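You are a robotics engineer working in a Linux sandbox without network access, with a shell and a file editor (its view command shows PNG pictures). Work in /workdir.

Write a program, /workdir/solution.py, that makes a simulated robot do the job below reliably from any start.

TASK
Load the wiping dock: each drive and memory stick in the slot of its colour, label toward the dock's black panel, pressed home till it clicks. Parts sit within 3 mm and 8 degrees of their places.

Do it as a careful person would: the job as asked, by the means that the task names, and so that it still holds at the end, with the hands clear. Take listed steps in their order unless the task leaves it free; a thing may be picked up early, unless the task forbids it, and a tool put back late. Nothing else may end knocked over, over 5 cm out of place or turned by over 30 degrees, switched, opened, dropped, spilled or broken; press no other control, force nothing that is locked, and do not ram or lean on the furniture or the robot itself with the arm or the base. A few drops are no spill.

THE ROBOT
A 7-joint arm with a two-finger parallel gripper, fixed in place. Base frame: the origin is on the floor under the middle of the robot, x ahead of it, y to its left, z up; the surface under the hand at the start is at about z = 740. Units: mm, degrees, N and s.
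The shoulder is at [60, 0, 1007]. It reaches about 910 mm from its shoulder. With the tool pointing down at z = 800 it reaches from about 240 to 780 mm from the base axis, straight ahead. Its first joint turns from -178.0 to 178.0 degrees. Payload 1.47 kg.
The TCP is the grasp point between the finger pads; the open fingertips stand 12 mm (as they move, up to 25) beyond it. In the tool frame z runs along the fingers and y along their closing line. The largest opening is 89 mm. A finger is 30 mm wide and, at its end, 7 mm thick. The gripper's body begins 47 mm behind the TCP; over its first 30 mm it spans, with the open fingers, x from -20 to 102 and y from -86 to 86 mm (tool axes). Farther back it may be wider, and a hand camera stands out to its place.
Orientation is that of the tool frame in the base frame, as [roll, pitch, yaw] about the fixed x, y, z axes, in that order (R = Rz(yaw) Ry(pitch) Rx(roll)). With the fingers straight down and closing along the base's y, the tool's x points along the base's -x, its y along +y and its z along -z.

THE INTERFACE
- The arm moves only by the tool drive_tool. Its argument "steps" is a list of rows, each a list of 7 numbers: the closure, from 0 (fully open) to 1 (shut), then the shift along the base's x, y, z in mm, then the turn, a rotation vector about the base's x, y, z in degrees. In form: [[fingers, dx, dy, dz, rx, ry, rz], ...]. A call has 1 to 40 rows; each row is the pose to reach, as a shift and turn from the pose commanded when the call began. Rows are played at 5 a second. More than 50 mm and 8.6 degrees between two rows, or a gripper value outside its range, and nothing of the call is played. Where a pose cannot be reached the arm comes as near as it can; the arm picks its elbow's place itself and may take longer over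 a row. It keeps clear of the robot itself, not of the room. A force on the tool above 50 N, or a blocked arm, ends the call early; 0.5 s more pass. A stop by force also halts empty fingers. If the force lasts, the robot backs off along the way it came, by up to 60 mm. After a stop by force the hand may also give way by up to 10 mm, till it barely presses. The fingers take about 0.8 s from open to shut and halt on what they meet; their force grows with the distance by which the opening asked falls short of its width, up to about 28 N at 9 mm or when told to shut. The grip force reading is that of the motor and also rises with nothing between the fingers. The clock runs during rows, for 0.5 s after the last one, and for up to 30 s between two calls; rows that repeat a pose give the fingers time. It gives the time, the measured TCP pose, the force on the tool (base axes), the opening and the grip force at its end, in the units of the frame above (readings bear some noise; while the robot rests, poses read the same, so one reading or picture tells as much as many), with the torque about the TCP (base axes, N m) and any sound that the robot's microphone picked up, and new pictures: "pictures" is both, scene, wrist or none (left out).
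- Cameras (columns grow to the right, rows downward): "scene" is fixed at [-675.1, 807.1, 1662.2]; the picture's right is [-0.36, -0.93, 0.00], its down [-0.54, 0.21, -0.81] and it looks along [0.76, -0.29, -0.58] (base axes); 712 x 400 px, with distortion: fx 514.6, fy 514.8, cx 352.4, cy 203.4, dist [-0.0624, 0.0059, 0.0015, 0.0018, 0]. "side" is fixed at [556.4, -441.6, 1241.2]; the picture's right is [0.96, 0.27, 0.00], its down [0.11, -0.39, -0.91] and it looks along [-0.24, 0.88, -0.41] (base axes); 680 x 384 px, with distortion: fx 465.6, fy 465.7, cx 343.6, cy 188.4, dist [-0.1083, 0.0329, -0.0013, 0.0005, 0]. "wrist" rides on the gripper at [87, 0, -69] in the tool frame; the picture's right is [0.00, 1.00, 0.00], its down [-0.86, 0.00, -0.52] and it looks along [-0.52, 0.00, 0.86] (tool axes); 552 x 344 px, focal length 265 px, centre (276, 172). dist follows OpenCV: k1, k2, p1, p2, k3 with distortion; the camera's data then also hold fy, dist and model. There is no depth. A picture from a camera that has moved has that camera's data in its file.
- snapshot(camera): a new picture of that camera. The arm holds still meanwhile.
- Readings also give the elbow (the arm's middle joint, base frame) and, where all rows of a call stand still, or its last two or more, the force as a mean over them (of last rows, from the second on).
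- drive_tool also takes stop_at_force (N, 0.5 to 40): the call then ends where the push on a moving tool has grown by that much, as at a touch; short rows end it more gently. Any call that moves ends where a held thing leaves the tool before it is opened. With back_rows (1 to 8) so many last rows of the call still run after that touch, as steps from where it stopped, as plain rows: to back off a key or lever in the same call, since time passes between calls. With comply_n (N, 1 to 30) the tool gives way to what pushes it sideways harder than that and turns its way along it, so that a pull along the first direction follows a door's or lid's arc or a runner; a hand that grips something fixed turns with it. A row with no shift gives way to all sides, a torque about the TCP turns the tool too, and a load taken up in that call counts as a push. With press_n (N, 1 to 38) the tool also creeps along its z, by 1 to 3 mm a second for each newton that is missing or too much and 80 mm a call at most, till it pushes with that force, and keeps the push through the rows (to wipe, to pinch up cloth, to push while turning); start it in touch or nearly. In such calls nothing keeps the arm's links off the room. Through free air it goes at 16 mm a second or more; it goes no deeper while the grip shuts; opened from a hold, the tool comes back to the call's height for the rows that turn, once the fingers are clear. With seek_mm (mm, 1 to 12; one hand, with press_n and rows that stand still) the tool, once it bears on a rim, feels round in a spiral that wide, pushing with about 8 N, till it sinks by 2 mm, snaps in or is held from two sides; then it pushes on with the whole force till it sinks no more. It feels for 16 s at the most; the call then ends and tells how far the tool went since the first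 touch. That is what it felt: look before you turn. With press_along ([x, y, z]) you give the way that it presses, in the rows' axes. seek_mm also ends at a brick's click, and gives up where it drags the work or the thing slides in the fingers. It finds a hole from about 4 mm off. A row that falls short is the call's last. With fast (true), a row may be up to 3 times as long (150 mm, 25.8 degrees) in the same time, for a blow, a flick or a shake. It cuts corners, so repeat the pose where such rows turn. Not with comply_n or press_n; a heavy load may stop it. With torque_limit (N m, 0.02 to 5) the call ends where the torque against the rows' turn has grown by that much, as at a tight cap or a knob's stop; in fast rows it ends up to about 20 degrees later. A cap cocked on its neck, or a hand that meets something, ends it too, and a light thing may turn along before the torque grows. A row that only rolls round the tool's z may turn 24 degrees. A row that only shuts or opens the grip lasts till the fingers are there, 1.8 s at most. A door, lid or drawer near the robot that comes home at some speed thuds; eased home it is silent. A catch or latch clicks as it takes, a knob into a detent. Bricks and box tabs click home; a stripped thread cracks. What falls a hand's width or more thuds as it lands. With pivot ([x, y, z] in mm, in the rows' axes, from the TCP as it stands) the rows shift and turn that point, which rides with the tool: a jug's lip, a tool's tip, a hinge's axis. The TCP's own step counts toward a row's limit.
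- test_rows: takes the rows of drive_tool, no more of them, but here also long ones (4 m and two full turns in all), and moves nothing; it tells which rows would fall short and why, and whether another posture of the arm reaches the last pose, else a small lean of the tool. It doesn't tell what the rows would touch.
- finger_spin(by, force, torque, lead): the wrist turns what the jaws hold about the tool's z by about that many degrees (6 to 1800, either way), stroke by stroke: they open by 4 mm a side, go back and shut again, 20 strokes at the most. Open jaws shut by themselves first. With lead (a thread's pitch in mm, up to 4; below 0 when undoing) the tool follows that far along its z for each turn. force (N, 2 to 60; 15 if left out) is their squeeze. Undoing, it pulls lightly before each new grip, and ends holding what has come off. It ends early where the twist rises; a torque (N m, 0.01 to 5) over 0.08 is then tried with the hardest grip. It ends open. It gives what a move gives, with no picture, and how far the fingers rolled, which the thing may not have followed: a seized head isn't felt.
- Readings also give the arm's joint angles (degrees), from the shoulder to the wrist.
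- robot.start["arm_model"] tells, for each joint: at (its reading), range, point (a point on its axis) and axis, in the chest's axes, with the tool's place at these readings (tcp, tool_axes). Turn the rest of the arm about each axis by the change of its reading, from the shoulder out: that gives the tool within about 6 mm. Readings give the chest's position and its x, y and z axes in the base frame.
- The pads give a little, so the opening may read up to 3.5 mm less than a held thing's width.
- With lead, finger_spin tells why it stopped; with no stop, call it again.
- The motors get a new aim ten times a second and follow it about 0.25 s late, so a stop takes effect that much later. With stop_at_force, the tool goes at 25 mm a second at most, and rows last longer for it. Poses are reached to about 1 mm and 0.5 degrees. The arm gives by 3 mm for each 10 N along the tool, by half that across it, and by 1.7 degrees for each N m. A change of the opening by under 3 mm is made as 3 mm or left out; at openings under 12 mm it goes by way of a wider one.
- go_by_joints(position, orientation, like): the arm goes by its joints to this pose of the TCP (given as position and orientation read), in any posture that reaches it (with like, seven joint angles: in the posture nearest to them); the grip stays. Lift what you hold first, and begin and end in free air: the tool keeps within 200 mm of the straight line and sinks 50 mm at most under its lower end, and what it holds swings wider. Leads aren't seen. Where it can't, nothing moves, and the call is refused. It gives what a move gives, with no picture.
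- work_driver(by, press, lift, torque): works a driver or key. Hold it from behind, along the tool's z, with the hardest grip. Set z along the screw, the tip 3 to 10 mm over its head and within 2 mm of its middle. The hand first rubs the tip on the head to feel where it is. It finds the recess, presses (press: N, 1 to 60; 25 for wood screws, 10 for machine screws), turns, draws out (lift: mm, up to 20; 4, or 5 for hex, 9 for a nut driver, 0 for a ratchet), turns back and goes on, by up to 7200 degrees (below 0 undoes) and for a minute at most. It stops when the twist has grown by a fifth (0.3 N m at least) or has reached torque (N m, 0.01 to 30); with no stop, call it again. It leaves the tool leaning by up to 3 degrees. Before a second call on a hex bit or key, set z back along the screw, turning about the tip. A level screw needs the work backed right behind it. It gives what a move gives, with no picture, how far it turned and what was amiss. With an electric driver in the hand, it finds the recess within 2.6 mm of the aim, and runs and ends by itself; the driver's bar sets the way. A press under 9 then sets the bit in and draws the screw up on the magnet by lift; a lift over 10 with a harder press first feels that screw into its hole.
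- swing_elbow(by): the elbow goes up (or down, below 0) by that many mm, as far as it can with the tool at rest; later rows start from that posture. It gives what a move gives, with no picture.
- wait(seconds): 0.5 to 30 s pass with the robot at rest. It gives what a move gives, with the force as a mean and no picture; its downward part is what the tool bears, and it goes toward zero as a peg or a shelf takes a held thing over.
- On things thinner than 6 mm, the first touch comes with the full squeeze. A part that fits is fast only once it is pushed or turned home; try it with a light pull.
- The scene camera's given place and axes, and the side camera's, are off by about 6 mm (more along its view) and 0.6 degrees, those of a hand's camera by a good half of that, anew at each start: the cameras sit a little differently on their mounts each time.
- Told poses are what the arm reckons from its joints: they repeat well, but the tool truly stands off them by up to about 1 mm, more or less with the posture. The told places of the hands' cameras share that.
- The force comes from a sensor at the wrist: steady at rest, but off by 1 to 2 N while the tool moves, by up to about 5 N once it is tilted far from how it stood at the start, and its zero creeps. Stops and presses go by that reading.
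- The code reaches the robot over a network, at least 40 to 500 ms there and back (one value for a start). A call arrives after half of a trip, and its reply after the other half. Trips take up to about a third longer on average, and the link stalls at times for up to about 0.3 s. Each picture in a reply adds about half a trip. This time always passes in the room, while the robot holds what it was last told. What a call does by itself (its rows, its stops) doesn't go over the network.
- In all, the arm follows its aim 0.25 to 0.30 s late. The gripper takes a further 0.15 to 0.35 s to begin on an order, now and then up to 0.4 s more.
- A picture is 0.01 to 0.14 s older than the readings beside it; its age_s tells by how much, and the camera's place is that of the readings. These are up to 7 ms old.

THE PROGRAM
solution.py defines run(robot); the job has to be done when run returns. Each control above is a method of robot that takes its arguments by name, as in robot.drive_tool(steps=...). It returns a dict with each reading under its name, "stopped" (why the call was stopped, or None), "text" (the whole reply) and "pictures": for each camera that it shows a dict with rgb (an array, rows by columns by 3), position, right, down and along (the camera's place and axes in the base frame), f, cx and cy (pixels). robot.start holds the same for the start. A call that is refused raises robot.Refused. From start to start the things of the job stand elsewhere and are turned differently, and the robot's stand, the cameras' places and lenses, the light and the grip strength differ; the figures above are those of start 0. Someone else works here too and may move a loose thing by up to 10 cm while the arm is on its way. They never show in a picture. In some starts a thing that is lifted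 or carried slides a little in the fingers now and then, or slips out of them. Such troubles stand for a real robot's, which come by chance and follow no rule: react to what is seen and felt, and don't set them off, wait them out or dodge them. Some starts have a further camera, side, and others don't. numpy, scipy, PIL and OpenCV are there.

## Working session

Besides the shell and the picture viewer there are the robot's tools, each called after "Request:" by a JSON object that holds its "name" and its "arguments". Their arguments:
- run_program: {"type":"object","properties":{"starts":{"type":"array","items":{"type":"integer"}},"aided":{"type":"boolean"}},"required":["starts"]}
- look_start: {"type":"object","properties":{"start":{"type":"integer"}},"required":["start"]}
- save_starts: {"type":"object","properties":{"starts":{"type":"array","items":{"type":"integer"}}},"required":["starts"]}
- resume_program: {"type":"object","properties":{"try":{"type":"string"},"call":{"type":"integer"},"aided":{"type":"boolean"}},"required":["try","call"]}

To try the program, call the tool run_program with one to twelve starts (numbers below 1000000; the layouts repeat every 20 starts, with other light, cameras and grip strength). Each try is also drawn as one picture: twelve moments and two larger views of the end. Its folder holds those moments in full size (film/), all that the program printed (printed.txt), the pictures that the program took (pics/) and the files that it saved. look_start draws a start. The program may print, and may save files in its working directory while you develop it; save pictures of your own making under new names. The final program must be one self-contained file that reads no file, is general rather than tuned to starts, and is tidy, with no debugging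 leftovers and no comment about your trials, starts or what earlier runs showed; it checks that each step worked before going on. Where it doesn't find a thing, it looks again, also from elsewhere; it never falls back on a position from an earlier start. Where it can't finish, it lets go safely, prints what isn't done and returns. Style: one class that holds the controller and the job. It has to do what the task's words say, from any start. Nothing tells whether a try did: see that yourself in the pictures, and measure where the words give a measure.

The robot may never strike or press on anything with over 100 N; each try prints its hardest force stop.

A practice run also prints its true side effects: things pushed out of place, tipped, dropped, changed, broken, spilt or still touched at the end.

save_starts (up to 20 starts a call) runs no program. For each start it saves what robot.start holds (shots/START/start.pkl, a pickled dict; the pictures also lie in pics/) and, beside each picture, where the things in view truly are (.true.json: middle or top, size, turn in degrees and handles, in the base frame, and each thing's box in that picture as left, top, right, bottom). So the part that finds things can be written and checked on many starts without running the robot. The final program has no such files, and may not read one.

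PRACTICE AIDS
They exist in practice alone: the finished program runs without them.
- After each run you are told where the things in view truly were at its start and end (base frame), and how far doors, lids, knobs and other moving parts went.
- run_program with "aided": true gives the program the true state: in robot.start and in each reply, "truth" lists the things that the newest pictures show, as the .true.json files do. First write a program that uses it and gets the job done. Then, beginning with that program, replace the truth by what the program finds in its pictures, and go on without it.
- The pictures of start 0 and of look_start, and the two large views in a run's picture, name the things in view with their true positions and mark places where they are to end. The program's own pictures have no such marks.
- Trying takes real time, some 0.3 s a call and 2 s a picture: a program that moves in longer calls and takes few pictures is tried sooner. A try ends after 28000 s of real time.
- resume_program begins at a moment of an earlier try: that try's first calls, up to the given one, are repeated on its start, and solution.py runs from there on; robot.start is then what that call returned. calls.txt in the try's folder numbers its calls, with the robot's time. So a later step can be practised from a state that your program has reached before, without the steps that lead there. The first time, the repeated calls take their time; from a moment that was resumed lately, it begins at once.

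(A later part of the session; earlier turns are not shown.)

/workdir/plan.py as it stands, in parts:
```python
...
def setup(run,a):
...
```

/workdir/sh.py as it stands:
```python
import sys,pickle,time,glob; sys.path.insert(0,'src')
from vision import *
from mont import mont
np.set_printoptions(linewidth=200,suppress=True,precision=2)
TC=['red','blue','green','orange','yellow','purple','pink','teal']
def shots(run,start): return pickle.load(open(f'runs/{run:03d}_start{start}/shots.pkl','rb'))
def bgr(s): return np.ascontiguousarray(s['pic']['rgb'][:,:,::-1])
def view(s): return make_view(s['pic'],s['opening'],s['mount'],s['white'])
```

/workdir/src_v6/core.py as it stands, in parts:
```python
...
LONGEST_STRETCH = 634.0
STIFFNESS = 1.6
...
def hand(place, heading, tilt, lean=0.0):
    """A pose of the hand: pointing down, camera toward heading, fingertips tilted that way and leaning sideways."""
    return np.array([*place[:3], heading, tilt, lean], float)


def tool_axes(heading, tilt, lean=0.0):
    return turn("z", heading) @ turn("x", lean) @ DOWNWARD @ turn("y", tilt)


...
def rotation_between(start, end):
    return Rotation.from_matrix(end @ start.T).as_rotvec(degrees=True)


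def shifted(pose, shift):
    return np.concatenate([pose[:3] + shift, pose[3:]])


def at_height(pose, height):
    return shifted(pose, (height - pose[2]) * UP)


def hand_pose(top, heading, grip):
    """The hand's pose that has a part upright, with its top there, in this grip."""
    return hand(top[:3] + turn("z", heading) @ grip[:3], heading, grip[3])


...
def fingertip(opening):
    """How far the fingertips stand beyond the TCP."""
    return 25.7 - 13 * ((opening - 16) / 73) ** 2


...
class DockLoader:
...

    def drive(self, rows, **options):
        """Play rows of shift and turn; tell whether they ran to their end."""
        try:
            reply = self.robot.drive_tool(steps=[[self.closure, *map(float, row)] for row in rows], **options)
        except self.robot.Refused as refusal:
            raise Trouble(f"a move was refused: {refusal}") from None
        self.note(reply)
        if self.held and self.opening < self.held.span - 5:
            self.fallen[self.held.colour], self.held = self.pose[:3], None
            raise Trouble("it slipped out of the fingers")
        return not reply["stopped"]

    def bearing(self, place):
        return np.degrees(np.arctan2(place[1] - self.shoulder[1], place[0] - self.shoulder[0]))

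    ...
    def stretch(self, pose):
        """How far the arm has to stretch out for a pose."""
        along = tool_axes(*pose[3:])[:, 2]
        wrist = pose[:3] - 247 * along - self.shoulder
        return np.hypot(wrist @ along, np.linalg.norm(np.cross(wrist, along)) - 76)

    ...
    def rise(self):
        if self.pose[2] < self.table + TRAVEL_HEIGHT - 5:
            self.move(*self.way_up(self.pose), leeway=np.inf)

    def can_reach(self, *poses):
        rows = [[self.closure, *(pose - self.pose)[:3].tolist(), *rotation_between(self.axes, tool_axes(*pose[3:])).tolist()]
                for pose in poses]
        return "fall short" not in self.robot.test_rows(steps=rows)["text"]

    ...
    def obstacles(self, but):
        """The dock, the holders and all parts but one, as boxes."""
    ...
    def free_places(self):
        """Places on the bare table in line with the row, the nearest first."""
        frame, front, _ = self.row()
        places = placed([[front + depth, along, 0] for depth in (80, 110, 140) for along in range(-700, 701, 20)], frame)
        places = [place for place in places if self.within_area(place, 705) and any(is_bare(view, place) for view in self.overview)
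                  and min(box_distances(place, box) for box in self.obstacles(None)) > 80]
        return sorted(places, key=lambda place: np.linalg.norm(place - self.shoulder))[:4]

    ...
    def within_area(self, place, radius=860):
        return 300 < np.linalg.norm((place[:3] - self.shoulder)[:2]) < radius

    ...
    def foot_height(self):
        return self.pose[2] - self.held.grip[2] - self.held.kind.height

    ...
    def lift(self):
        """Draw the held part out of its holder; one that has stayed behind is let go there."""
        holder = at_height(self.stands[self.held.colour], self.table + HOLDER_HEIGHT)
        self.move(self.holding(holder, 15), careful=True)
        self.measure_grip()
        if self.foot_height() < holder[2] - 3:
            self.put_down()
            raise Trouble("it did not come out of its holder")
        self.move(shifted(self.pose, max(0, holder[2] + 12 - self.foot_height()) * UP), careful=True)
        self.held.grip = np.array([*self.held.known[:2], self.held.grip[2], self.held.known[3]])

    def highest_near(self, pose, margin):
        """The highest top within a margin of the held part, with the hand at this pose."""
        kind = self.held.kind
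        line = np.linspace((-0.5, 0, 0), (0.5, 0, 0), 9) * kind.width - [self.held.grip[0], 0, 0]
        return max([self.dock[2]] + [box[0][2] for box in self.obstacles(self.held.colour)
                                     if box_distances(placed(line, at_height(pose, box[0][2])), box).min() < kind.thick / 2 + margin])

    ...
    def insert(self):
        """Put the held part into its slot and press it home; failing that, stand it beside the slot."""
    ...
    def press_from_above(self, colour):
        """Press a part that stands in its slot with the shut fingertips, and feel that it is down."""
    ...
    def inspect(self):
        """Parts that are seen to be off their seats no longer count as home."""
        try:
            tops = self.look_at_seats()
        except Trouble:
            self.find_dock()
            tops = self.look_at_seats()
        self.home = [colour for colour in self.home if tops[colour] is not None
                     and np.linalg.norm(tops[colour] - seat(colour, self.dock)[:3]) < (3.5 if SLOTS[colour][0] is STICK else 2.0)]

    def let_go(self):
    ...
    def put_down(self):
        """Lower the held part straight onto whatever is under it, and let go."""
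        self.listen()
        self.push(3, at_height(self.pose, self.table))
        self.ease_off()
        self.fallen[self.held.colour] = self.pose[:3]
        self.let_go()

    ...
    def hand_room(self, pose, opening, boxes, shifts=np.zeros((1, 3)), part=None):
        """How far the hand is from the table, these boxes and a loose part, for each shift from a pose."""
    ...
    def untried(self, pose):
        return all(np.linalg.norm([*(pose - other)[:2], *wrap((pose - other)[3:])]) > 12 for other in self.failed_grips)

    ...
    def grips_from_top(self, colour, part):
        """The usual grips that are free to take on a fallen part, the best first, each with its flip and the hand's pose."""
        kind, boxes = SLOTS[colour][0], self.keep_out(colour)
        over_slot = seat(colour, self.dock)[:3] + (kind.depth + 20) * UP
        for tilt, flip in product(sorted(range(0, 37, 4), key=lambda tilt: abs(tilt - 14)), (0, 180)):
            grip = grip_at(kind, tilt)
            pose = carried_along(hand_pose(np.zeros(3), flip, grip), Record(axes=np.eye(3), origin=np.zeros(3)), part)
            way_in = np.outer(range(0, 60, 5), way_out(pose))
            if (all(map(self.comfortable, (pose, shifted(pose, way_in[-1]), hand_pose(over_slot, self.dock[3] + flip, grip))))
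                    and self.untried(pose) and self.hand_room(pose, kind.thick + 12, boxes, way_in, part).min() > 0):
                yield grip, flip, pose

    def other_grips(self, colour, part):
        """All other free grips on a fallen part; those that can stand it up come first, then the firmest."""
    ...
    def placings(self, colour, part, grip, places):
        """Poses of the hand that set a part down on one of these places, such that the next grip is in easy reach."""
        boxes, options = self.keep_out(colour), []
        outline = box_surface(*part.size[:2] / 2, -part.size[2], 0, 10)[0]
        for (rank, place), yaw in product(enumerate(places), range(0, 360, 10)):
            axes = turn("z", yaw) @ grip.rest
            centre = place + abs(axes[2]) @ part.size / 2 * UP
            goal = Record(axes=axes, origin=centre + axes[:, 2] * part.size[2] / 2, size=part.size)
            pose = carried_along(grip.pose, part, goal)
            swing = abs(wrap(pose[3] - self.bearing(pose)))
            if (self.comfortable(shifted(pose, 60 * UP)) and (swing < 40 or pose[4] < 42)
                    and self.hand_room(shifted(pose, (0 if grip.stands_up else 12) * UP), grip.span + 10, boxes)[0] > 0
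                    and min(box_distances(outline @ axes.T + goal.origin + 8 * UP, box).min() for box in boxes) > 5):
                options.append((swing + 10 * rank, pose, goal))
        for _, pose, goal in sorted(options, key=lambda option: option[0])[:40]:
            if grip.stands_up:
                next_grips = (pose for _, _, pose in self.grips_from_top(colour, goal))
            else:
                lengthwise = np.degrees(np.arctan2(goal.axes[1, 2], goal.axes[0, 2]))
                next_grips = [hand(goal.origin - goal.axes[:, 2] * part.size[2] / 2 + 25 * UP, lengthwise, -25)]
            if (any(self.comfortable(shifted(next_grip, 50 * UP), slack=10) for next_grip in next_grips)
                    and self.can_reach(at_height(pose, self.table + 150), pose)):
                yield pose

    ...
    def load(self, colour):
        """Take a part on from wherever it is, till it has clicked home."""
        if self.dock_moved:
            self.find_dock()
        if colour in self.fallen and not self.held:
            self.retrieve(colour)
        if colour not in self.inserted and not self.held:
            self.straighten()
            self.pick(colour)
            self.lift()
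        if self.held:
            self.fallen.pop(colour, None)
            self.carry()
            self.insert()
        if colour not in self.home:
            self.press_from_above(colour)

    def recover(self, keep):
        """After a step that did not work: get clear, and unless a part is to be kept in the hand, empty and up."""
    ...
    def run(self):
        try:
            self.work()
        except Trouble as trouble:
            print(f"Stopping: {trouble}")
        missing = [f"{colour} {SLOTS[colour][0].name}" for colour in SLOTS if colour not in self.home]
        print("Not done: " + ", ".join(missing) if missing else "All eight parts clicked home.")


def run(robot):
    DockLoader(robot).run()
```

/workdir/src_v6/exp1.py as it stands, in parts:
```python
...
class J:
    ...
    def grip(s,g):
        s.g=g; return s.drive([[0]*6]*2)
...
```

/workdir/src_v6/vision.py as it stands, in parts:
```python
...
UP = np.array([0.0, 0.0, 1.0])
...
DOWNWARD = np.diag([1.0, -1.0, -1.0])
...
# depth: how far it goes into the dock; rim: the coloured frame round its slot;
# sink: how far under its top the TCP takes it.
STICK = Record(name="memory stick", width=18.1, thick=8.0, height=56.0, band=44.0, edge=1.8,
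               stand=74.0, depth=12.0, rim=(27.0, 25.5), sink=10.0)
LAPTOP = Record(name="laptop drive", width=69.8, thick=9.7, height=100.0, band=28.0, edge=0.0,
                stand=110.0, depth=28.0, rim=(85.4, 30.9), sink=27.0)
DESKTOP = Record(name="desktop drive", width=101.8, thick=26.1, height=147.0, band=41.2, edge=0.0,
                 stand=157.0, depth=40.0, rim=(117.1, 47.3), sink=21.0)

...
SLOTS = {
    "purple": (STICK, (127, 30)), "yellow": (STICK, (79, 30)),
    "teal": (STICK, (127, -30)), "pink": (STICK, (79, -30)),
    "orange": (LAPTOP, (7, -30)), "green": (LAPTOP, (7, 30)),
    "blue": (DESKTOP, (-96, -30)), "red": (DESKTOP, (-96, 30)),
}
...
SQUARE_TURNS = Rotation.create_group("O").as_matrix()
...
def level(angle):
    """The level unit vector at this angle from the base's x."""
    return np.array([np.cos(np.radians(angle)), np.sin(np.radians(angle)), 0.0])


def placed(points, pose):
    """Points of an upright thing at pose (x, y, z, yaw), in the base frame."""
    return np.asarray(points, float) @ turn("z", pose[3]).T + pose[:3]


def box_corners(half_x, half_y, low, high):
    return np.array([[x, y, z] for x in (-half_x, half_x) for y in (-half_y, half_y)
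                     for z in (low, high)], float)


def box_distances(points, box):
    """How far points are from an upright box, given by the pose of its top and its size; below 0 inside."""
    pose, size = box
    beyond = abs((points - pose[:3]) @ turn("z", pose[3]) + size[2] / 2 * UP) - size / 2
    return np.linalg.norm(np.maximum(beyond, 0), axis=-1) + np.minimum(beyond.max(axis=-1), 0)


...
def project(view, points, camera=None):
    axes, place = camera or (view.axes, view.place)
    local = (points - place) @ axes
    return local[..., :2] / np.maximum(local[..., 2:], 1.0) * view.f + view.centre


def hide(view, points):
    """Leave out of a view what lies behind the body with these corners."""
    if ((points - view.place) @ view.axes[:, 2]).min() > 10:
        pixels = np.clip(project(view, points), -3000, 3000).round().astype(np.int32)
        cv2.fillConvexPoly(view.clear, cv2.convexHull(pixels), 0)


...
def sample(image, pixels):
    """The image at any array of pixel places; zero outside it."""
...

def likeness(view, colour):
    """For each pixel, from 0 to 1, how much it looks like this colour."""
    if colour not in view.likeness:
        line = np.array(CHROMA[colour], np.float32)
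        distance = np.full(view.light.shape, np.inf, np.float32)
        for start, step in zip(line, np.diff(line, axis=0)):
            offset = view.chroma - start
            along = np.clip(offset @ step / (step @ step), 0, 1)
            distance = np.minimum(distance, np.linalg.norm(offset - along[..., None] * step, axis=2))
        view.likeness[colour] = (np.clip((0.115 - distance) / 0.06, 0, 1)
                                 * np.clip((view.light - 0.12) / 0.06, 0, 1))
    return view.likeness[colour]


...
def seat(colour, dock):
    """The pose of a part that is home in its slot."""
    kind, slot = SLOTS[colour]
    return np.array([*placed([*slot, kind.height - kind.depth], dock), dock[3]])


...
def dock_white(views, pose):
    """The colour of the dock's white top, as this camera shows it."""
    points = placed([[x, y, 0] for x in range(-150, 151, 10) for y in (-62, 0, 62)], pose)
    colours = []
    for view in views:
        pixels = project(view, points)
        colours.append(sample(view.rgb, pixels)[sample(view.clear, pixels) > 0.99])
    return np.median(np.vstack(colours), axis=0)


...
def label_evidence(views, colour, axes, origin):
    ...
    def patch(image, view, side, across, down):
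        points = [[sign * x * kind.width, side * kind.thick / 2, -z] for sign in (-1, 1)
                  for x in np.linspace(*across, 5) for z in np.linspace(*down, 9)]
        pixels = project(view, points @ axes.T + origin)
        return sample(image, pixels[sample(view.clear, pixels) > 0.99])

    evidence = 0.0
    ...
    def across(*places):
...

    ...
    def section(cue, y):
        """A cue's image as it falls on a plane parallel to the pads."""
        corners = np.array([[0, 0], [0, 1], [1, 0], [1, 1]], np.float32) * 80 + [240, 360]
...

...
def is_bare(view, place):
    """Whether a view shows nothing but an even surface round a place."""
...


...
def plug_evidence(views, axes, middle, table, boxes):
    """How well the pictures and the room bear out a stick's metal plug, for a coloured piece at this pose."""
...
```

```bash
cd /workdir && cat plan.py; grep -n "find_fallen \['teal" runs/025_start4/log.txt | cut -c1-300; grep -n -A3 "find_fallen \['purple" runs/025_start13/log.txt | cut -c1-250 | head -30
```

```text
# plan.py run start:colour:k ... : replay the search and the retrieval plan for the k-th look
from sh import *
import os
exec(open('src/core.py').read())
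def setup(run,a):
    st,c,k=a.split(':'); st,k=int(st),int(k); S=shots(run,st); ss=[s for s in S if 'look_for_fallen' in s['tag'] and s['colour']==c][4*k:4*k+4]; s=ss[0]
    j=DockLoader(Record(start=pickle.load(open(f'shots/{st%20}/start.pkl','rb')))); j.dock=s['dock']; j.table=j.dock[2]-62; j.inserted=s['loaded']; j.stands=s['stands']; j.fallen=s['fallen']; j.can_reach=lambda *a:True
    V=[view(s) for s in ss]; j.overview=[view(x) for x in S[:3]]
    for v in V: hide_seated(v,j.inserted,j.dock); hide_rim(v,c,j.dock)
    part=find_fallen(V,c,j.fallen[c],100+SLOTS[c][0].height,j.table,j.obstacles(c))
    T=[t for s in ss for t in s['truth'] or [] if t['name']==SLOTS[c][0].name]
    t=min(T,key=lambda t:np.linalg.norm(np.array(t['centre'])-part.middle)) if part and T else None
    return j,c,part,t,V,ss
def report(run,a):
    j,c,part,t,V,ss=setup(run,a)
    if not part: return a+' none'
    o=f"{a} centre {(part.origin-part.axes[:,2]*part.size[2]/2).round()} up {part.axes[2].round(2)} share {part.share:.2f} true {t and (t['centre'],t['tilt'])}\n   "
    for g in j.grips_from_top(c,part): return o+f'top {g[2].round()}'
    G=j.other_grips(c,part)
    G=[g for g in G if g.stands_up][:15]+[g for g in G if not g.stands_up][:15]; t0=time.time()
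    for P in ([] if os.environ.get('NOTABLE') else j.free_places(),placed([[a,0,0] for a in (50,7,100,-30)],j.dock)):
      for g in G:
        for p in j.placings(c,part,g,P): return o+f'{len(G)} grips {"stand" if g.stands_up else "lay"} span {g.span} cost {g.cost:.1f} {g.pose.round()} -> {p.round()} {time.time()-t0:.0f}s'
    return o+f'{len(G)} grips, no plan {time.time()-t0:.0f}s {[(g.pose.round().tolist(),bool(g.stands_up)) for g in G[:2]]}'
if __name__=='__main__':
    for a in sys.argv[2:]: print(report(int(sys.argv[1]),a))
98:   > find_fallen ['teal'] {'axes': array([[ 0.85,  0.  , -0.52],
142:   > find_fallen ['teal'] {'axes': array([[-0.51,  0.  , -0.86],
184:   > find_fallen ['teal'] {'axes': array([[-0.5 , -0.  , -0.87],
226:   > find_fallen ['teal'] {'axes': array([[ 0.51,  0.  , -0.86],
267:   > find_fallen ['teal'] {'axes': array([[ 0.5 ,  0.  , -0.87],
308:   > find_fallen ['teal'] {'axes': array([[-0.5 , -0.  , -0.87],
352:   > find_fallen ['teal'] {'axes': array([[-0.51, -0.  , -0.86],
383:   > find_fallen ['teal'] {'axes': array([[-0.51, -0.  , -0.86],
395:   > find_fallen ['teal'] {'axes': array([[ 0.51, -0.  , -0.86],
408:   > find_fallen ['teal'] {'axes': array([[-0.51, -0.  , -0.86],
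453:   > find_fallen ['teal'] {'axes': array([[-0.18, -0.98,  0.  ],
146:   > find_fallen ['purple'] {'axes': array([[ 1.  , -0.  , -0.05],
147-       [-0.05,  0.  , -1.  ],
148-       [ 0.  ,  1.  ,  0.  ]]), 'middle': array([384.84, 241.98, 743.75]), 'share': np.float64(1.0), 'quality': np.float64(1.19)} 2.9s
149-109 215.3 work/load_all/_load2/retrieve/stand_up/grasp/straighten/move/drive2 6 [457.6, 303.7, 1132.5] [-179.9, -20.2, 37.3] F [-0.2, -0.5, 0.5] T [0.07, 0.0, 0.02] op 88.5 0.0 J [56, -16, -4, 3]  
--
192:   > find_fallen ['purple'] {'axes': array([[-0.19,  0.  , -0.98],
193-       [ 0.98, -0.  , -0.19],
194-       [-0.  , -1.  , -0.  ]]), 'middle': array([577.54,  73.69, 743.75]), 'share': np.float64(0.76), 'quality': np.float64(0.97)} 3.3s
195-152 316.3 work/load_all/_load2/retrieve/stand_up/grasp/straighten/move/drive2 6 [554.9, 71.0, 1133.2] [179.7, -20.2, 8.0] F [0.0, -0.4, 0.4] T [0.05, 0.03, 0.01] op 88.5 0.0 J [20, -10, -3, 3]  
--
233:   > find_fallen ['purple'] {'axes': array([[-0.  , -0.79, -0.62],
234-       [ 0.  ,  0.62, -0.79],
235-       [ 1.  , -0.  , -0.  ]]), 'middle': array([603.15,  75.07, 748.8 ]), 'share': np.float64(0.64), 'quality': np.float64(0.78)} 2.8s
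236-190 397.4 work/load_all/_load2/retrieve/stand_up/grasp/straighten/move/drive2 5 [555.9, 67.8, 1132.6] [-180.0, -19.8, 7.6] F [0.0, -0.7, 0.2] T [0.1, 0.01, 0.04] op 88.8 0.1 J [28, -18, -5, 4]  
--
265:   > find_fallen ['purple'] {'axes': array([[-0.  ,  0.75, -0.66],
266-       [ 0.  , -0.66, -0.75],
267-       [-1.  , -0.  ,  0.  ]]), 'middle': array([599.93,  75.19, 748.8 ]), 'share': np.float64(0.69), 'quality': np.float64(0.84)} 2.9s
268-217 463.4 work/load_all/_load2/retrieve/stand_up/grasp/straighten/move/drive2 5 [556.5, 62.8, 1132.2] [-179.8, -19.8, 7.0] F [-0.1, -0.6, -0.3] T [0.09, -0.03, 0.04] op 88.8 0.0 J [29, -19, -5, 4]  
--
825:   > find_fallen ['purple'] {'axes': array([[ 0.67, -0.  ,  0.74],
826-       [-0.74, -0.  ,  0.67],
827-       [ 0.  , -1.  , -0.  ]]), 'middle': array([668.41, 133.29, 743.75]), 'share': np.float64(1.0), 'quality': np.float64(1.21)} 2.0s
828-696 1295.1 work/load_all/_load2/retrieve/look_for_fallen/move/drive2 8 [658.8, 131.3, 1104.1] [179.8, -20.0, 12.1] F [0.1, -0.4, 0.5] T [0.06, 0.07, 0.03] op 88.5 0.1 J [49, -43, 12, -7]  
--
837:   > find_fallen ['purple'] {'axes': array([[-0.67, -0.  ,  0.74],
838-       [ 0.74,  0.  ,  0.67],
839-       [-0.  ,  1.  , -0.  ]]), 'middle': array([668.08, 133.01, 743.75]), 'share': np.float64(1.0), 'quality': np.float64(1.21)} 2.9s
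840-704 1306.9 work/load_all/_load2/retrieve/look_for_fallen/move/drive2 6 [658.2, 130.5, 1044.1] [-179.9, -20.0, 12.0] F [0.1, -0.4, 0.5] T [0.05, 0.06, 0.03] op 88.5 0.1 J [137, -114, -27, 17]  
--
```

```bash
cd /workdir && cat > /tmp/p.py <<'E'
import sys; sys.path.insert(0,'/workdir')
sys.argv=['x','25']
from plan import *
j,c,part,t,V,ss=setup(25,'4:teal:1')
print(part.axes.round(2),part.origin,t)
G=j.other_grips(c,part)
print(len(G),[(g.pose.round().tolist(),g.stands_up,round(g.cost,1)) for g in G[:6]])
p=hand(part.origin-part.axes[:,2]*28+25*UP,150,-25)
for dz in (0,40,50): print(j.stretch(shifted(p,dz*UP)),j.bearing(p))
print(j.free_places())
for g in G[:3]:
    print([p.round() for p in j.placings(c,part,g,j.free_places())][:3])
E
OMP_NUM_THREADS=1 python /tmp/p.py; sed -n 143,152p runs/025_start4/log.txt | cut -c1-220
```

```text
[[-0.51  0.   -0.86]
 [-0.86 -0.    0.51]
 [-0.    1.    0.  ]] [718.14  41.94 744.55] {'name': 'memory stick', 'centre': [743.0, 27.0, 744.0], 'size': [19.0, 9.0, 56.0], 'yaw': -120.0, 'tilt': 90, 'foot_top_z': [740.0, 749.0]}
154 [([742.0, 28.0, 767.0, -31.0, 0.0, 0.0], False, np.float64(1.3)), ([742.0, 28.0, 767.0, 149.0, 0.0, -0.0], False, np.float64(1.3)), ([735.0, 32.0, 767.0, -31.0, 0.0, 0.0], False, np.float64(1.4)), ([735.0, 32.0, 767.0, 149.0, 0.0, -0.0], False, np.float64(1.4)), ([749.0, 23.0, 767.0, -31.0, 0.0, 0.0], False, np.float64(1.4)), ([749.0, 23.0, 767.0, 149.0, 0.0, -0.0], False, np.float64(1.4))]
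526.8399211656758 2.317695269541846
525.4638992425196 2.317695269541846
525.5905022357613 2.317695269541846
[array([742.04,  27.58, 740.55]), array([747.04,  63.29, 740.55]), array([756.98,  14.29, 740.55]), array([761.98,  50.  , 740.55])]
[array([742.,  28., 767., -30.,   0.,   0.]), array([742.,  28., 767.,  40.,   0.,   0.]), array([742.,  28., 767., -40.,   0.,   0.])]
[]
[array([735.,  32., 767., -30.,   0.,   0.]), array([736.,  22., 767.,  40.,   0.,   0.]), array([736.,  33., 767., -40.,   0.,   0.])]
       [-0.86, -0.  ,  0.51],
       [-0.  ,  1.  ,  0.  ]]), 'middle': array([737.03,  30.68, 744.55]), 'share': np.float64(1.0), 'quality': np.float64(1.18)} 3.1s
111 244.4 work/load_all/_load2/retrieve/stand_up/grasp/straighten/move/drive2 7 [560.0, 20.5, 1133.5] [-180.0, -20.1, 2.1] F [0.2, -0.3, -0.2] T [0.04, 0.03, 0.03] op 88.8 0.1 J [11, -8, -2, 2]  
112 246.1 work/load_all/_load2/retrieve/stand_up/grasp/straighten 0 [678.7, 25.2, 1085.2] [179.8, -10.0, -30.8] F [-0.2, -0.2, -0.2] T [0.04, -0.04, 0.02] op 88.8 0.0 J [11, -9, -2, 34]  
113 248.1 work/load_all/_load2/retrieve/stand_up/grasp/set_opening/drive2 3 [678.6, 25.2, 1085.3] [179.8, -10.0, -30.8] F [-0.3, -0.2, 0.1] T [0.04, -0.05, 0.03] op 29.7 0.0 J [11, -9, -2, 34]  
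114 249.5 work/load_all/_load2/retrieve/stand_up/grasp/move/drive2 4 [678.2, 25.3, 1085.5] [-179.7, 0.1, -30.8] F [-0.3, 0.0, 0.0] T [0.0, -0.06, 0.0] op 29.7 0.0 J [6, -7, 4, 31]  
115 254.9 work/load_all/_load2/retrieve/stand_up/grasp/move/drive2 20 [729.6, 26.2, 978.6] [179.8, 0.0, -30.8] F [-0.5, 0.1, 0.4] T [-0.02, -0.08, 0.0] op 29.7 0.1 J [5, -7, 5, 31]  
116 260.4 work/load_all/_load2/retrieve/stand_up/grasp/move/drive2 20 [741.8, 26.9, 861.2] [179.8, 0.1, -30.8] F [0.0, -0.1, -0.2] T [0.01, -0.01, 0.0] op 29.7 0.1 J [6, -6, 5, 31]  
117 264.8 work/load_all/_load2/retrieve/stand_up/grasp/move/drive2 16 [742.0, 27.0, 771.9] [179.8, 0.0, -30.8] F [-0.1, -0.1, 0.2] T [0.01, -0.03, 0.0] op 29.7 0.1 J [6, -6, 6, 30]  
118 265.6 work/load_all/_load2/retrieve/stand_up/grasp/push/drive2 1 [742.1, 27.0, 768.9] [179.8, 0.0, -30.8] F [-0.3, 0.1, 0.1] T [-0.01, -0.06, 0.0] op 29.7 0.1 J [6, -6, 6, 30]  
```

```bash
cd /workdir && python - <<'E'
import re
p='src/core.py'; s=open(p).read()
def rep(a,b):
    global s
    assert s.count(a)==1,(s.count(a),a); s=s.replace(a,b)
rep("""                lengthwise = np.degrees(np.arctan2(goal.axes[1, 2], goal.axes[0, 2]))
                next_grips = [hand(goal.origin - goal.axes[:, 2] * part.size[2] / 2 + 25 * UP, lengthwise, -25)]
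""","""                lengthwise = np.degrees(np.arctan2(goal.axes[1, 2], goal.axes[0, 2]))
                next_grip = hand(goal.origin - goal.axes[:, 2] * part.size[2] / 2 + 30 * UP, lengthwise, -25)
                next_grips = [next_grip] if self.hand_room(next_grip, 30, boxes)[0] > 0 else []
""")
rep("""        if colour not in self.home:
            self.press_from_above(colour)
""","""        if colour in self.inserted and colour not in self.home:
            self.press_from_above(colour)
""")
rep("""                self.put_down()
        self.rise()

    def order""","""                self.put_down()
        with suppress(Trouble):
            self.rise()

    def order""")
rep("""            print(f"Stopping: {trouble}")
""","""            print(f"Stopping: {trouble}")
            self.recover(keep=False)
""")
open(p,'w').write(s)
E
OMP_NUM_THREADS=1 python plan.py 25 4:teal:0 4:teal:1 19:pink:2 19:orange:0 13:purple:1; awk 'length>120{print FILENAME":"FNR": "length}' src/vision.py src/core.py | wc -l;  awk 'length>125{print FILENAME":"FNR": "length}' src/vision.py src/core.py
```

```text
4:teal:0 centre [492. 235. 745.] up [ 0. -1. -0.] share 0.96 true ([492.0, 234.0, 744.0], 90)
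   15 grips lay span 18.1 cost 1.3 [492. 235. 767. -58.   0.   0.] -> [742.  28. 767.  40.  -0.   0.] 2s
4:teal:1 centre [742.  28. 745.] up [-0.  1.  0.] share 1.00 true ([743.0, 27.0, 744.0], 90)
   15 grips lay span 18.1 cost 1.3 [742.  28. 767. -31.   0.   0.] -> [742.  28. 767.  40.   0.   0.] 2s
19:pink:2 centre [573. 479. 745.] up [ 0.  1. -0.] share 0.99 true ([571.0, 479.0, 744.0], 90)
   8 grips lay span 56.0 cost 2.2 [565. 481. 764. -12.  20.  -0.] -> [721. 168. 764.  20.  20.   0.] 1s
19:orange:0 centre [558. 477. 748.] up [-0.  1.  0.] share 0.93 true ([556.0, 476.0, 746.0], 89)
   15 grips lay span 69.8 cost 1.2 [ 558.  477.  757. -166.    0.    0.] -> [728. 171. 755. -20.   0.   0.] 2s
13:purple:1 centre [583.  75. 744.] up [-0. -1. -0.] share 0.76 true ([582.0, 72.0, 744.0], 90)
   15 grips lay span 18.1 cost 1.3 [583.  75. 766.  11.   0.  -0.] -> [608.  78. 766.  40.  -0.   0.] 2s
40
src/vision.py:603: 136
src/vision.py:614: 130
src/vision.py:615: 128
src/vision.py:749: 129
src/vision.py:821: 138
src/vision.py:868: 130
src/vision.py:871: 127
src/vision.py:892: 127
src/core.py:342: 128
src/core.py:345: 126
src/core.py:363: 127
src/core.py:382: 131
src/core.py:517: 134
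src/core.py:615: 132
src/core.py:650: 130
src/core.py:724: 126
src/core.py:747: 126
src/core.py:821: 131
```

```bash
cd /workdir && awk 'length>120{print FILENAME":"FNR": "$0}' src/vision.py src/core.py
```

```text
src/vision.py:345:             rows.append(np.hstack([centre + np.outer(shares, along * half), np.tile([*along, *other], (len(shares), 1))]))
src/vision.py:471:     shown = np.concatenate([sample(likeness(view, colour), project(view, top))[sample(view.clear, project(view, top)) > 0.99]
src/vision.py:558:                   coloured=np.concatenate([across((x - 0.8, 0, 0.7), (x, -0.2 * kind.band, 0.7), (x, -0.8 * kind.band, 0.7)),
src/vision.py:603:         return cv2.warpPerspective(cues[cue][1].astype(np.float32), warp, (cells, cells), flags=cv2.WARP_INVERSE_MAP | cv2.INTER_LINEAR)
src/vision.py:614:                 for y, (row, _, column) in zip(line[:, 1], np.round((line @ axes.T + origins[0, 0] - corner) / cell).astype(int)):
src/vision.py:615:                     sums[on_face] += weight / len(line) * section(cue, y * axes[1, 1])[row:row + len(x), column:column + len(x)]
src/vision.py:620:                   - (0.08 * np.maximum(slide - 1, 0) if firm else 0.003 * slide) - 0.05 * np.maximum(grip[2] - 5 - z, 0))
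src/vision.py:682:             shares = [[side] if other == axis else (np.arange(count) + 0.5) / count for other, count in enumerate(counts)]
src/vision.py:739:     plain = filled * view.clear * (1 - cv2.dilate(cv2.erode(others, np.ones((2, 2), np.uint8)), np.ones((9, 9), np.uint8)))
src/vision.py:749:     pixels = project(view, place + np.array([radius * level(angle) for radius in range(0, 71, 7) for angle in range(0, 360, 6)]))
src/vision.py:821:     turns = Rotation.from_rotvec(random.uniform(0, 2 * np.pi, (count, 1)) * UP) * Rotation.from_matrix(random.choice(SQUARE_TURNS, count))
src/vision.py:868:     part = max((part for part, needed in resting if part.share >= needed * free.share), key=lambda part: part.share, default=free)
src/vision.py:871:         options = [(plug_evidence(views, axes, part.middle, table, boxes), axes) for axes in (part.axes, part.axes @ DOWNWARD)]
src/vision.py:892:             hide(explained, box_corners(kind.width / 2 + 3, kind.thick / 2 + 3, -kind.band - 3, 3) @ part.axes.T + part.origin)
src/vision.py:894:     return max((part for part in found if part.share > 0.3 and min(box_distances(part.middle, box) for box in boxes) > 0),
src/core.py:213:         rows = [[self.closure, *(pose - self.pose)[:3].tolist(), *rotation_between(self.axes, tool_axes(*pose[3:])).tolist()]
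src/core.py:250:                 self.drive([[*np.clip(0.25 * load[:2], -1.5, 1.5), -np.clip((force - load[2]) / STIFFNESS, 1, 3), 0, 0, 0]])
src/core.py:342:             group = [(pose, SLOTS[colour][0]) for colour, pose in self.stands.items() if (SLOTS[colour][0] is DESKTOP) == large]
src/core.py:345:                 corners = np.vstack([placed(box_corners(kind.width / 2, kind.thick / 2, 0, 0), pose) for pose, kind in group])
src/core.py:363:         """The frame of the row that dock and holders stand in, x pointing away from the robot; the x of its front and back."""
src/core.py:381:         places = placed([[front + depth, along, 0] for depth in (80, 110, 140) for along in range(-700, 701, 20)], frame)
src/core.py:382:         places = [place for place in places if self.within_area(place, 705) and any(is_bare(view, place) for view in self.overview)
src/core.py:449:             place = hand_pose(seat(colour, self.dock)[:3] + (kind.depth + 20) * UP, self.dock[3] + heading - pose[3], grip)
src/core.py:465:         """A pose over the dock's top, to one side of the slot, where the camera sees both the slot and the held part."""
src/core.py:469:                      if self.stretch(pose) <= LONGEST_STRETCH and self.highest_near(pose, 10) <= self.dock[2]), options[-1])
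src/core.py:477:         self.held = Record(colour=colour, kind=SLOTS[colour][0], span=span, grip=grip, known=grip, flip=flip, doubtful=False)
src/core.py:517:                                      if box_distances(placed(line, at_height(pose, box[0][2])), box).min() < kind.thick / 2 + margin])
src/core.py:522:         shares = np.linspace(0, 1, int(np.linalg.norm((goal - self.pose)[:2]) / 15 + abs(heading - self.pose[3]) / 5) + 3)
src/core.py:535:             return way[:, 2].mean() + way[-1, 2] + 0.5 * jump + 10 * max(max(map(self.stretch, way)) - LONGEST_STRETCH, 0)
src/core.py:573:             if self.heard_click or self.pose[2] <= goal[2] or (small and sunk > 3 and self.foot_height() < mouth[2] - 2):
src/core.py:612:         """Where the tops of the parts in the dock really are, by views from both sides and from three places along it."""
src/core.py:615:         stops = [np.array([*placed([along, 0, rise], self.dock), self.dock[3]]) for along, rise in ((-96, 107), (7, 72), (103, 44))]
src/core.py:636:         lowest = self.pose[2] + fingertip(0) * self.axes[2, 2] - min(15, SLOTS[colour][0].width / 2) * abs(self.axes[2, 0])
src/core.py:650:                      and np.linalg.norm(tops[colour] - seat(colour, self.dock)[:3]) < (3.5 if SLOTS[colour][0] is STICK else 2.0)]
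src/core.py:676:             stops = [hand([*place[:2], height + rise] + out * level(bearing) + aside * level(bearing + 90), bearing, tilt)
src/core.py:717:         """The usual grips that are free to take on a fallen part, the best first, each with its flip and the hand's pose."""
src/core.py:724:             if (all(map(self.comfortable, (pose, shifted(pose, way_in[-1]), hand_pose(over_slot, self.dock[3] + flip, grip))))
src/core.py:747:                 rests = [index for index, (_, tilted, leaning) in enumerate(angles) if abs(leaning) < 5 and -26 < tilted < 66]
src/core.py:798:         """Take a fallen part from its top and hold it upright, clear of its neighbours; tell whether that is possible."""
src/core.py:821:         passed = [box[0][2] for box in self.obstacles(colour) if box_distances(line * [1, 1, 0] + box[0][2] * UP, box).min() < 110]
```

```bash
cd /workdir && python - <<'E'
def edit(p,table):
    L=open(p).read().split('\n')
    for n,new in sorted(table.items(),reverse=True):
        a,b=n if isinstance(n,tuple) else (n,n)
        L[a-1:b]=new.strip('\n').split('\n')
    open(p,'w').write('\n'.join(L))
import subprocess
print(subprocess.run("sed -n '470,473p;558,559p;618,620p;749,750p;868p;894,895p' src/vision.py; echo; sed -n '213,214p;382,383p;468,469p;516,517p;649,650p;676,677p;724,725p' src/core.py",shell=True,capture_output=True,text=True).stdout)
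V={
(345,345):'''
            points = centre + np.outer(shares, along * half)
            rows.append(np.hstack([points, np.tile([*along, *other], (len(shares), 1))]))''',
(471,472):'''
    shown = np.concatenate([in_clear(view, likeness(view, colour), top) for view in views])''',
(558,559):'''
                  coloured=np.concatenate([across((x - 0.8, 0, 0.7), *[(x, -z * kind.band, 0.7) for z in (0.2, 0.8)]),
                                           along(top, -0.7)]),''',
(603,603):'''
        return cv2.warpPerspective(cues[cue][1].astype(np.float32), warp, (cells, cells),
                                   flags=cv2.WARP_INVERSE_MAP | cv2.INTER_LINEAR)''',
(614,615):'''
                indices = np.round((line @ axes.T + origins[0, 0] - corner) / cell).astype(int)
                for y, (row, _, column) in zip(line[:, 1], indices):
                    window = section(cue, y * axes[1, 1])[row:row + len(x), column:column + len(x)]
                    sums[on_face] += weight / len(line) * window''',
(620,620):'''
                  - (0.08 * np.maximum(slide - 1, 0) if firm else 0.003 * slide)
                  - 0.05 * np.maximum(grip[2] - 5 - z, 0))''',
(682,682):'''
            shares = [[side] if other == axis else (np.arange(count) + 0.5) / count
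                      for other, count in enumerate(counts)]''',
(739,739):'''
    near_others = cv2.dilate(cv2.erode(others, np.ones((2, 2), np.uint8)), np.ones((9, 9), np.uint8))
    plain = filled * view.clear * (1 - near_others)''',
(749,749):'''
    disc = np.array([radius * level(angle) for radius in range(0, 71, 7) for angle in range(0, 360, 6)])
    pixels = project(view, place + disc)''',
(821,821):'''
    spins = Rotation.from_rotvec(random.uniform(0, 2 * np.pi, (count, 1)) * UP)
    turns = spins * Rotation.from_matrix(random.choice(SQUARE_TURNS, count))''',
(868,868):'''
    part = max((part for part, needed in resting if part.share >= needed * free.share),
               key=lambda part: part.share, default=free)''',
(871,871):'''
        options = [(plug_evidence(views, axes, part.middle, table, boxes), axes)
                   for axes in (part.axes, part.axes @ DOWNWARD)]''',
(892,892):'''
            corners = box_corners(kind.width / 2 + 3, kind.thick / 2 + 3, -kind.band - 3, 3)
            hide(explained, corners @ part.axes.T + part.origin)''',
(894,895):'''
    found = [part for part in found if part.share > 0.3 and min(box_distances(part.middle, box) for box in boxes) > 0]
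    return max(found, key=lambda part: part.quality, default=None)''',
}
C={
(213,214):'''
        rows = [[*(pose - self.pose)[:3], *rotation_between(self.axes, tool_axes(*pose[3:]))] for pose in poses]''',
(250,250):'''
                step = np.clip((force - load[2]) / STIFFNESS, 1, 3)
                self.drive([[*np.clip(0.25 * load[:2], -1.5, 1.5), -step, 0, 0, 0]])''',
(342,342):'''
            group = [(pose, SLOTS[colour][0]) for colour, pose in self.stands.items()
                     if (SLOTS[colour][0] is DESKTOP) == large]''',
(345,345):'''
                corners = np.vstack([placed(box_corners(kind.width / 2, kind.thick / 2, 0, 0), pose)
                                     for pose, kind in group])''',
(363,363):'''
        """The frame of the row of dock and holders, x pointing away from the robot; the x of its front and back."""''',
(381,383):'''
        places = [[front + depth, along, 0] for depth in (80, 110, 140) for along in range(-700, 701, 20)]
        places = [place for place in placed(places, frame)
                  if self.within_area(place, 705) and any(is_bare(view, place) for view in self.overview)
                  and min(box_distances(place, box) for box in self.obstacles(None)) > 80]''',
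(449,449):'''
            over_slot = seat(colour, self.dock)[:3] + (kind.depth + 20) * UP
            place = hand_pose(over_slot, self.dock[3] + heading - pose[3], grip)''',
(465,465):'''
        """A pose over the dock's top, beside the slot, where the camera sees both the slot and the held part."""''',
(468,469):'''
        return next((pose for pose in options if self.stretch(pose) <= LONGEST_STRETCH
                     and self.highest_near(pose, 10) <= self.dock[2]), options[-1])''',
(477,477):'''
        self.held = Record(colour=colour, kind=SLOTS[colour][0], span=span, grip=grip, known=grip, flip=flip,
                           doubtful=False)''',
(516,517):'''
        near = [box for box in self.obstacles(self.held.colour)
                if box_distances(placed(line, at_height(pose, box[0][2])), box).min() < kind.thick / 2 + margin]
        return max([self.dock[2]] + [box[0][2] for box in near])''',
(522,522):'''
        count = int(np.linalg.norm((goal - self.pose)[:2]) / 15 + abs(heading - self.pose[3]) / 5) + 3
        shares = np.linspace(0, 1, count)''',
(535,535):'''
            overreach = max(max(map(self.stretch, way)) - LONGEST_STRETCH, 0)
            return way[:, 2].mean() + way[-1, 2] + 0.5 * jump + 10 * overreach''',
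(573,573):'''
            bitten = small and sunk > 3 and self.foot_height() < mouth[2] - 2
            if self.heard_click or self.pose[2] <= goal[2] or bitten:''',
(612,612):'''
        """Where the tops of the parts in the dock really are, by views from both sides at three places along it."""''',
(615,615):'''
        stops = [np.array([*placed([SLOTS[colour][1][0], 0, kind.height - kind.depth], self.dock), self.dock[3]])
                 for colour, kind in (("red", DESKTOP), ("green", LAPTOP), ("yellow", STICK))]''',
(636,636):'''
        half_pad = min(15, SLOTS[colour][0].width / 2)
        lowest = self.pose[2] + fingertip(0) * self.axes[2, 2] - half_pad * abs(self.axes[2, 0])''',
(649,650):'''
        self.home = [colour for colour in self.home if tops[colour] is not None
                     and np.linalg.norm(tops[colour] - seat(colour, self.dock)[:3]) < SLOTS[colour][0].leeway]''',
(676,677):'''
            middle = np.array([*place[:2], height + rise])
            stops = [hand(middle + out * level(bearing) + aside * level(bearing + 90), bearing, tilt)
                     for out, aside, tilt in ((-10, 0, 20), (-50, 110, 31), (-150, 0, 40), (-50, -110, 31))]''',
(717,717):'''
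        """The usual grips that are free on a fallen part, the best first, each with its flip and the hand's pose."""''',
(724,725):'''
            poses = (pose, shifted(pose, way_in[-1]), hand_pose(over_slot, self.dock[3] + flip, grip))
            if (all(map(self.comfortable, poses)) and self.untried(pose)
                    and self.hand_room(pose, kind.thick + 12, boxes, way_in, part).min() > 0):''',
(747,747):'''
                rests = [index for index, (_, tilted, leaning) in enumerate(angles)
                         if abs(leaning) < 5 and -26 < tilted < 66]''',
(798,798):'''
        """Take a fallen part from its top and hold it upright, clear of its neighbours, if that is possible."""''',
(821,821):'''
        passed = [box[0][2] for box in self.obstacles(colour)
                  if box_distances(line * [1, 1, 0] + box[0][2] * UP, box).min() < 110]''',
}
# the inspection stops keep their tested places
C[(615,615)]='''
        stops = [np.array([*placed([along, 0, rise], self.dock), self.dock[3]])
                 for along, rise in ((-96, 107), (7, 72), (103, 44))]'''
edit('src/vision.py',V); edit('src/core.py',C)
def rep(p,a,b):
    s=open(p).read(); assert s.count(a)==1,(s.count(a),a); open(p,'w').write(s.replace(a,b))
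rep('src/vision.py','''def likeness(view, colour):''','''def in_clear(view, image, points):
    """An image at those of these points that are not left out of the view."""
    pixels = project(view, points)
    return sample(image, pixels[sample(view.clear, pixels) > 0.99])


def likeness(view, colour):''')
rep('src/vision.py','''        pixels = project(view, points @ axes.T + origin)
        return sample(image, pixels[sample(view.clear, pixels) > 0.99])
''','''        return in_clear(view, image, points @ axes.T + origin)
''')
rep('src/vision.py','''    colours = []
    for view in views:
        pixels = project(view, points)
        colours.append(sample(view.rgb, pixels)[sample(view.clear, pixels) > 0.99])
    return np.median(np.vstack(colours), axis=0)
''','''    return np.median(np.vstack([in_clear(view, view.rgb, points) for view in views]), axis=0)
''')
rep('src/vision.py','''# sink: how far under its top the TCP takes it.''','''# sink: how far under its top the TCP takes it; leeway: how far off its seat it may seem to be.''')
rep('src/vision.py','sink=10.0)','sink=10.0, leeway=3.5)')
rep('src/vision.py','sink=27.0)','sink=27.0, leeway=2.0)')
rep('src/vision.py','sink=21.0)','sink=21.0, leeway=2.0)')
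rep('src/core.py','''        return "fall short" not in self.robot.test_rows(steps=rows)["text"]''','''        return "fall short" not in self.robot.test_rows(steps=self.steps(rows))["text"]''')
rep('src/core.py','''            reply = self.robot.drive_tool(steps=[[self.closure, *map(float, row)] for row in rows], **options)''','''            reply = self.robot.drive_tool(steps=self.steps(rows), **options)''')
rep('src/core.py','''    def drive(self, rows, **options):''','''    def steps(self, rows):
        return [[self.closure, *map(float, row)] for row in rows]

    def drive(self, rows, **options):''')
E
diff <(cat src_v6/vision.py src_v6/core.py) <(cat src/vision.py src/core.py) | grep -c '^>' ; awk 'length>120{print FILENAME":"FNR": "$0}' src/vision.py src/core.py; ./mk.sh; diff src_v6/core.py src/core.py | grep -A1 -B1 -E "^[0-9]" >/dev/null; git diff --no-index --word-diff=plain -U0 src_v6/core.py src/core.py 2>/dev/null | head -0
```

```text
    top = placed(np.array([[x, 0, -1] for x in np.linspace(-0.3, 0.3, 5)]) * [kind.width, 1, 1], home)
    shown = np.concatenate([sample(likeness(view, colour), project(view, top))[sample(view.clear, project(view, top)) > 0.99]
                            for view in views])
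    for view in views:
                  coloured=np.concatenate([across((x - 0.8, 0, 0.7), (x, -0.2 * kind.band, 0.7), (x, -0.8 * kind.band, 0.7)),
                                           along(top, -0.7)]),
        scores = (sums[0] + in_sight * sums[1] + (1 - in_sight) * 0.55 * weights[1]
                  - 0.05 * np.minimum(aside, 2) - 0.01 * aside - 0.008 * abs(tilt - grip[3])
                  - (0.08 * np.maximum(slide - 1, 0) if firm else 0.003 * slide) - 0.05 * np.maximum(grip[2] - 5 - z, 0))
    pixels = project(view, place + np.array([radius * level(angle) for radius in range(0, 71, 7) for angle in range(0, 360, 6)]))
    light = sample(view.light, pixels)
    part = max((part for part, needed in resting if part.share >= needed * free.share), key=lambda part: part.share, default=free)
    return max((part for part in found if part.share > 0.3 and min(box_distances(part.middle, box) for box in boxes) > 0),
               key=lambda part: part.quality, default=None)

        rows = [[self.closure, *(pose - self.pose)[:3].tolist(), *rotation_between(self.axes, tool_axes(*pose[3:])).tolist()]
                for pose in poses]
        places = [place for place in places if self.within_area(place, 705) and any(is_bare(view, place) for view in self.overview)
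                  and min(box_distances(place, box) for box in self.obstacles(None)) > 80]
        return next((pose for pose in options
                     if self.stretch(pose) <= LONGEST_STRETCH and self.highest_near(pose, 10) <= self.dock[2]), options[-1])
        return max([self.dock[2]] + [box[0][2] for box in self.obstacles(self.held.colour)
                                     if box_distances(placed(line, at_height(pose, box[0][2])), box).min() < kind.thick / 2 + margin])
        self.home = [colour for colour in self.home if tops[colour] is not None
                     and np.linalg.norm(tops[colour] - seat(colour, self.dock)[:3]) < (3.5 if SLOTS[colour][0] is STICK else 2.0)]
            stops = [hand([*place[:2], height + rise] + out * level(bearing) + aside * level(bearing + 90), bearing, tilt)
                     for out, aside, tilt in ((-10, 0, 20), (-50, 110, 31), (-150, 0, 40), (-50, -110, 31))]
            if (all(map(self.comfortable, (pose, shifted(pose, way_in[-1]), hand_pose(over_slot, self.dock[3] + flip, grip))))
                    and self.untried(pose) and self.hand_room(pose, kind.thick + 12, boxes, way_in, part).min() > 0):

95
```

```bash
cd /workdir && cat > /tmp/eq.py <<'E'
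# old and new vision give the same answers on saved pictures
import sys,pickle,numpy as np
def load(d):
    g={}; exec(open(f'/workdir/{d}/vision.py').read()+open(f'/workdir/{d}/core.py').read(),g); return g
A,B=load('src_v6'),load('src')
S=pickle.load(open('/workdir/runs/025_start13/shots.pkl','rb')); S2=pickle.load(open('/workdir/runs/024_start64/shots.pkl','rb'))
def v(g,s): return g['make_view'](s['pic'],s['opening'],s['mount'],s['white'])
for g in (A,B):
    o=[]
    h=[s for s in S2 if s['held']]
    for s in (h[0],h[12],h[-1]): o.append(g['fit_held'](v(g,s),s['held']['colour'],s['held']['taken']).grip.round(3).tolist())
    L=[s for s in S2 if 'look_at_seats' in s['tag']]; V=[v(g,s) for s in L]
    o.append([g['fit_seated'](V,c,L[0]['dock'],L[0]['loaded']).round(2).tolist() for c in ('pink','red')])
    o.append(g['dock_white'](V,L[0]['dock']).tolist())
    L=[s for s in S2 if 'locate' in s['tag']][:2]; V=[v(g,s) for s in L]; f=g['find_standing'](V,'teal',740)
    o.append(float(g['label_evidence'](V,'teal',g['turn']('z',f.pose[3]),f.pose[:3])))
    for c in ('pink','orange'):
        L=[s for s in S if 'look_for_fallen' in s['tag'] and s['colour']==c][:4]; V=[v(g,s) for s in L]
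        p=g['find_fallen'](V,c,L[0]['fallen'][c],160,740,[(L[0]['dock'],g['DOCK_SIZE'])]); o.append(p.origin.round(3).tolist())
    print(o)
E
OMP_NUM_THREADS=1 python /tmp/eq.py; OMP_NUM_THREADS=1 python plan.py 25 4:teal:0 13:orange:0
python - <<'E'
import ast,re,collections
src=open('/workdir/src/vision.py').read()+open('/workdir/src/core.py').read(); t=ast.parse(src)
names=[n.name for n in ast.walk(t) if isinstance(n,(ast.FunctionDef,ast.ClassDef))]+[x.id for n in t.body if isinstance(n,ast.Assign) for x in n.targets if isinstance(x,ast.Name)]
print('unused:',[n for n in names if len(re.findall(r'\b'+n+r'\b',src))<2])
for f in ast.walk(t):
    if isinstance(f,ast.FunctionDef):
        st={n.id for n in ast.walk(f) if isinstance(n,ast.Name) and isinstance(n.ctx,ast.Store)}|{a.arg for a in f.args.args}
        ld={n.id for n in ast.walk(f) if isinstance(n,ast.Name) and isinstance(n.ctx,ast.Load)}
        if st-ld-{'_','self'}: print(f.name,st-ld-{'_','self'})
import builtins
g={}; exec(src,g)
for f in t.body:
    for fn in ([f] if isinstance(f,ast.FunctionDef) else f.body if isinstance(f,ast.ClassDef) else []):
        if not isinstance(fn,ast.FunctionDef): continue
        st={n.id for n in ast.walk(fn) if isinstance(n,ast.Name) and isinstance(n.ctx,ast.Store)}|{a.arg for n in ast.walk(fn) if isinstance(n,ast.arguments) for a in n.args+[x for x in (n.vararg,n.kwarg) if x]}|{n.name for n in ast.walk(fn) if isinstance(n,(ast.FunctionDef,ast.ExceptHandler))}
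        u={n.id for n in ast.walk(fn) if isinstance(n,ast.Name)}-st-set(g)-set(dir(builtins))
        if u: print('undefined',fn.name,u)
E
```

```text
[[-4.193, 0.343, -12.423, 6.875], [-2.649, 0.325, -26.287, 12.087], [-0.519, 0.182, -1.657, 13.367], [[312.5, 470.15, 846.31], [395.28, 305.5, 909.4]], [146.10546875, 136.8046875, 138.5], -0.9575867597013712, [431.833, 234.225, 744.0], [432.071, 250.105, 839.91]]
[[-4.193, 0.343, -12.423, 6.875], [-2.649, 0.325, -26.287, 12.087], [-0.519, 0.182, -1.657, 13.367], [[312.5, 470.15, 846.31], [395.28, 305.5, 909.4]], [146.10546875, 136.8046875, 138.5], -0.9575867597013712, [431.833, 234.225, 744.0], [432.071, 250.105, 839.91]]
4:teal:0 centre [492. 235. 745.] up [ 0. -1. -0.] share 0.96 true ([492.0, 234.0, 744.0], 90)
   15 grips lay span 18.1 cost 1.3 [492. 235. 767. -58.   0.   0.] -> [742.  28. 767.  40.  -0.   0.] 2s
13:orange:0 centre [432. 250. 790.] up [-0.  0.  1.] share 0.91 true ([431.0, 248.0, 790.0], 0)
   top [432. 250. 813. -59.  12.   0.]
unused: ['__init__']
undefined move {'careful', 'leeway'}
undefined follow_dock {'update'}
```

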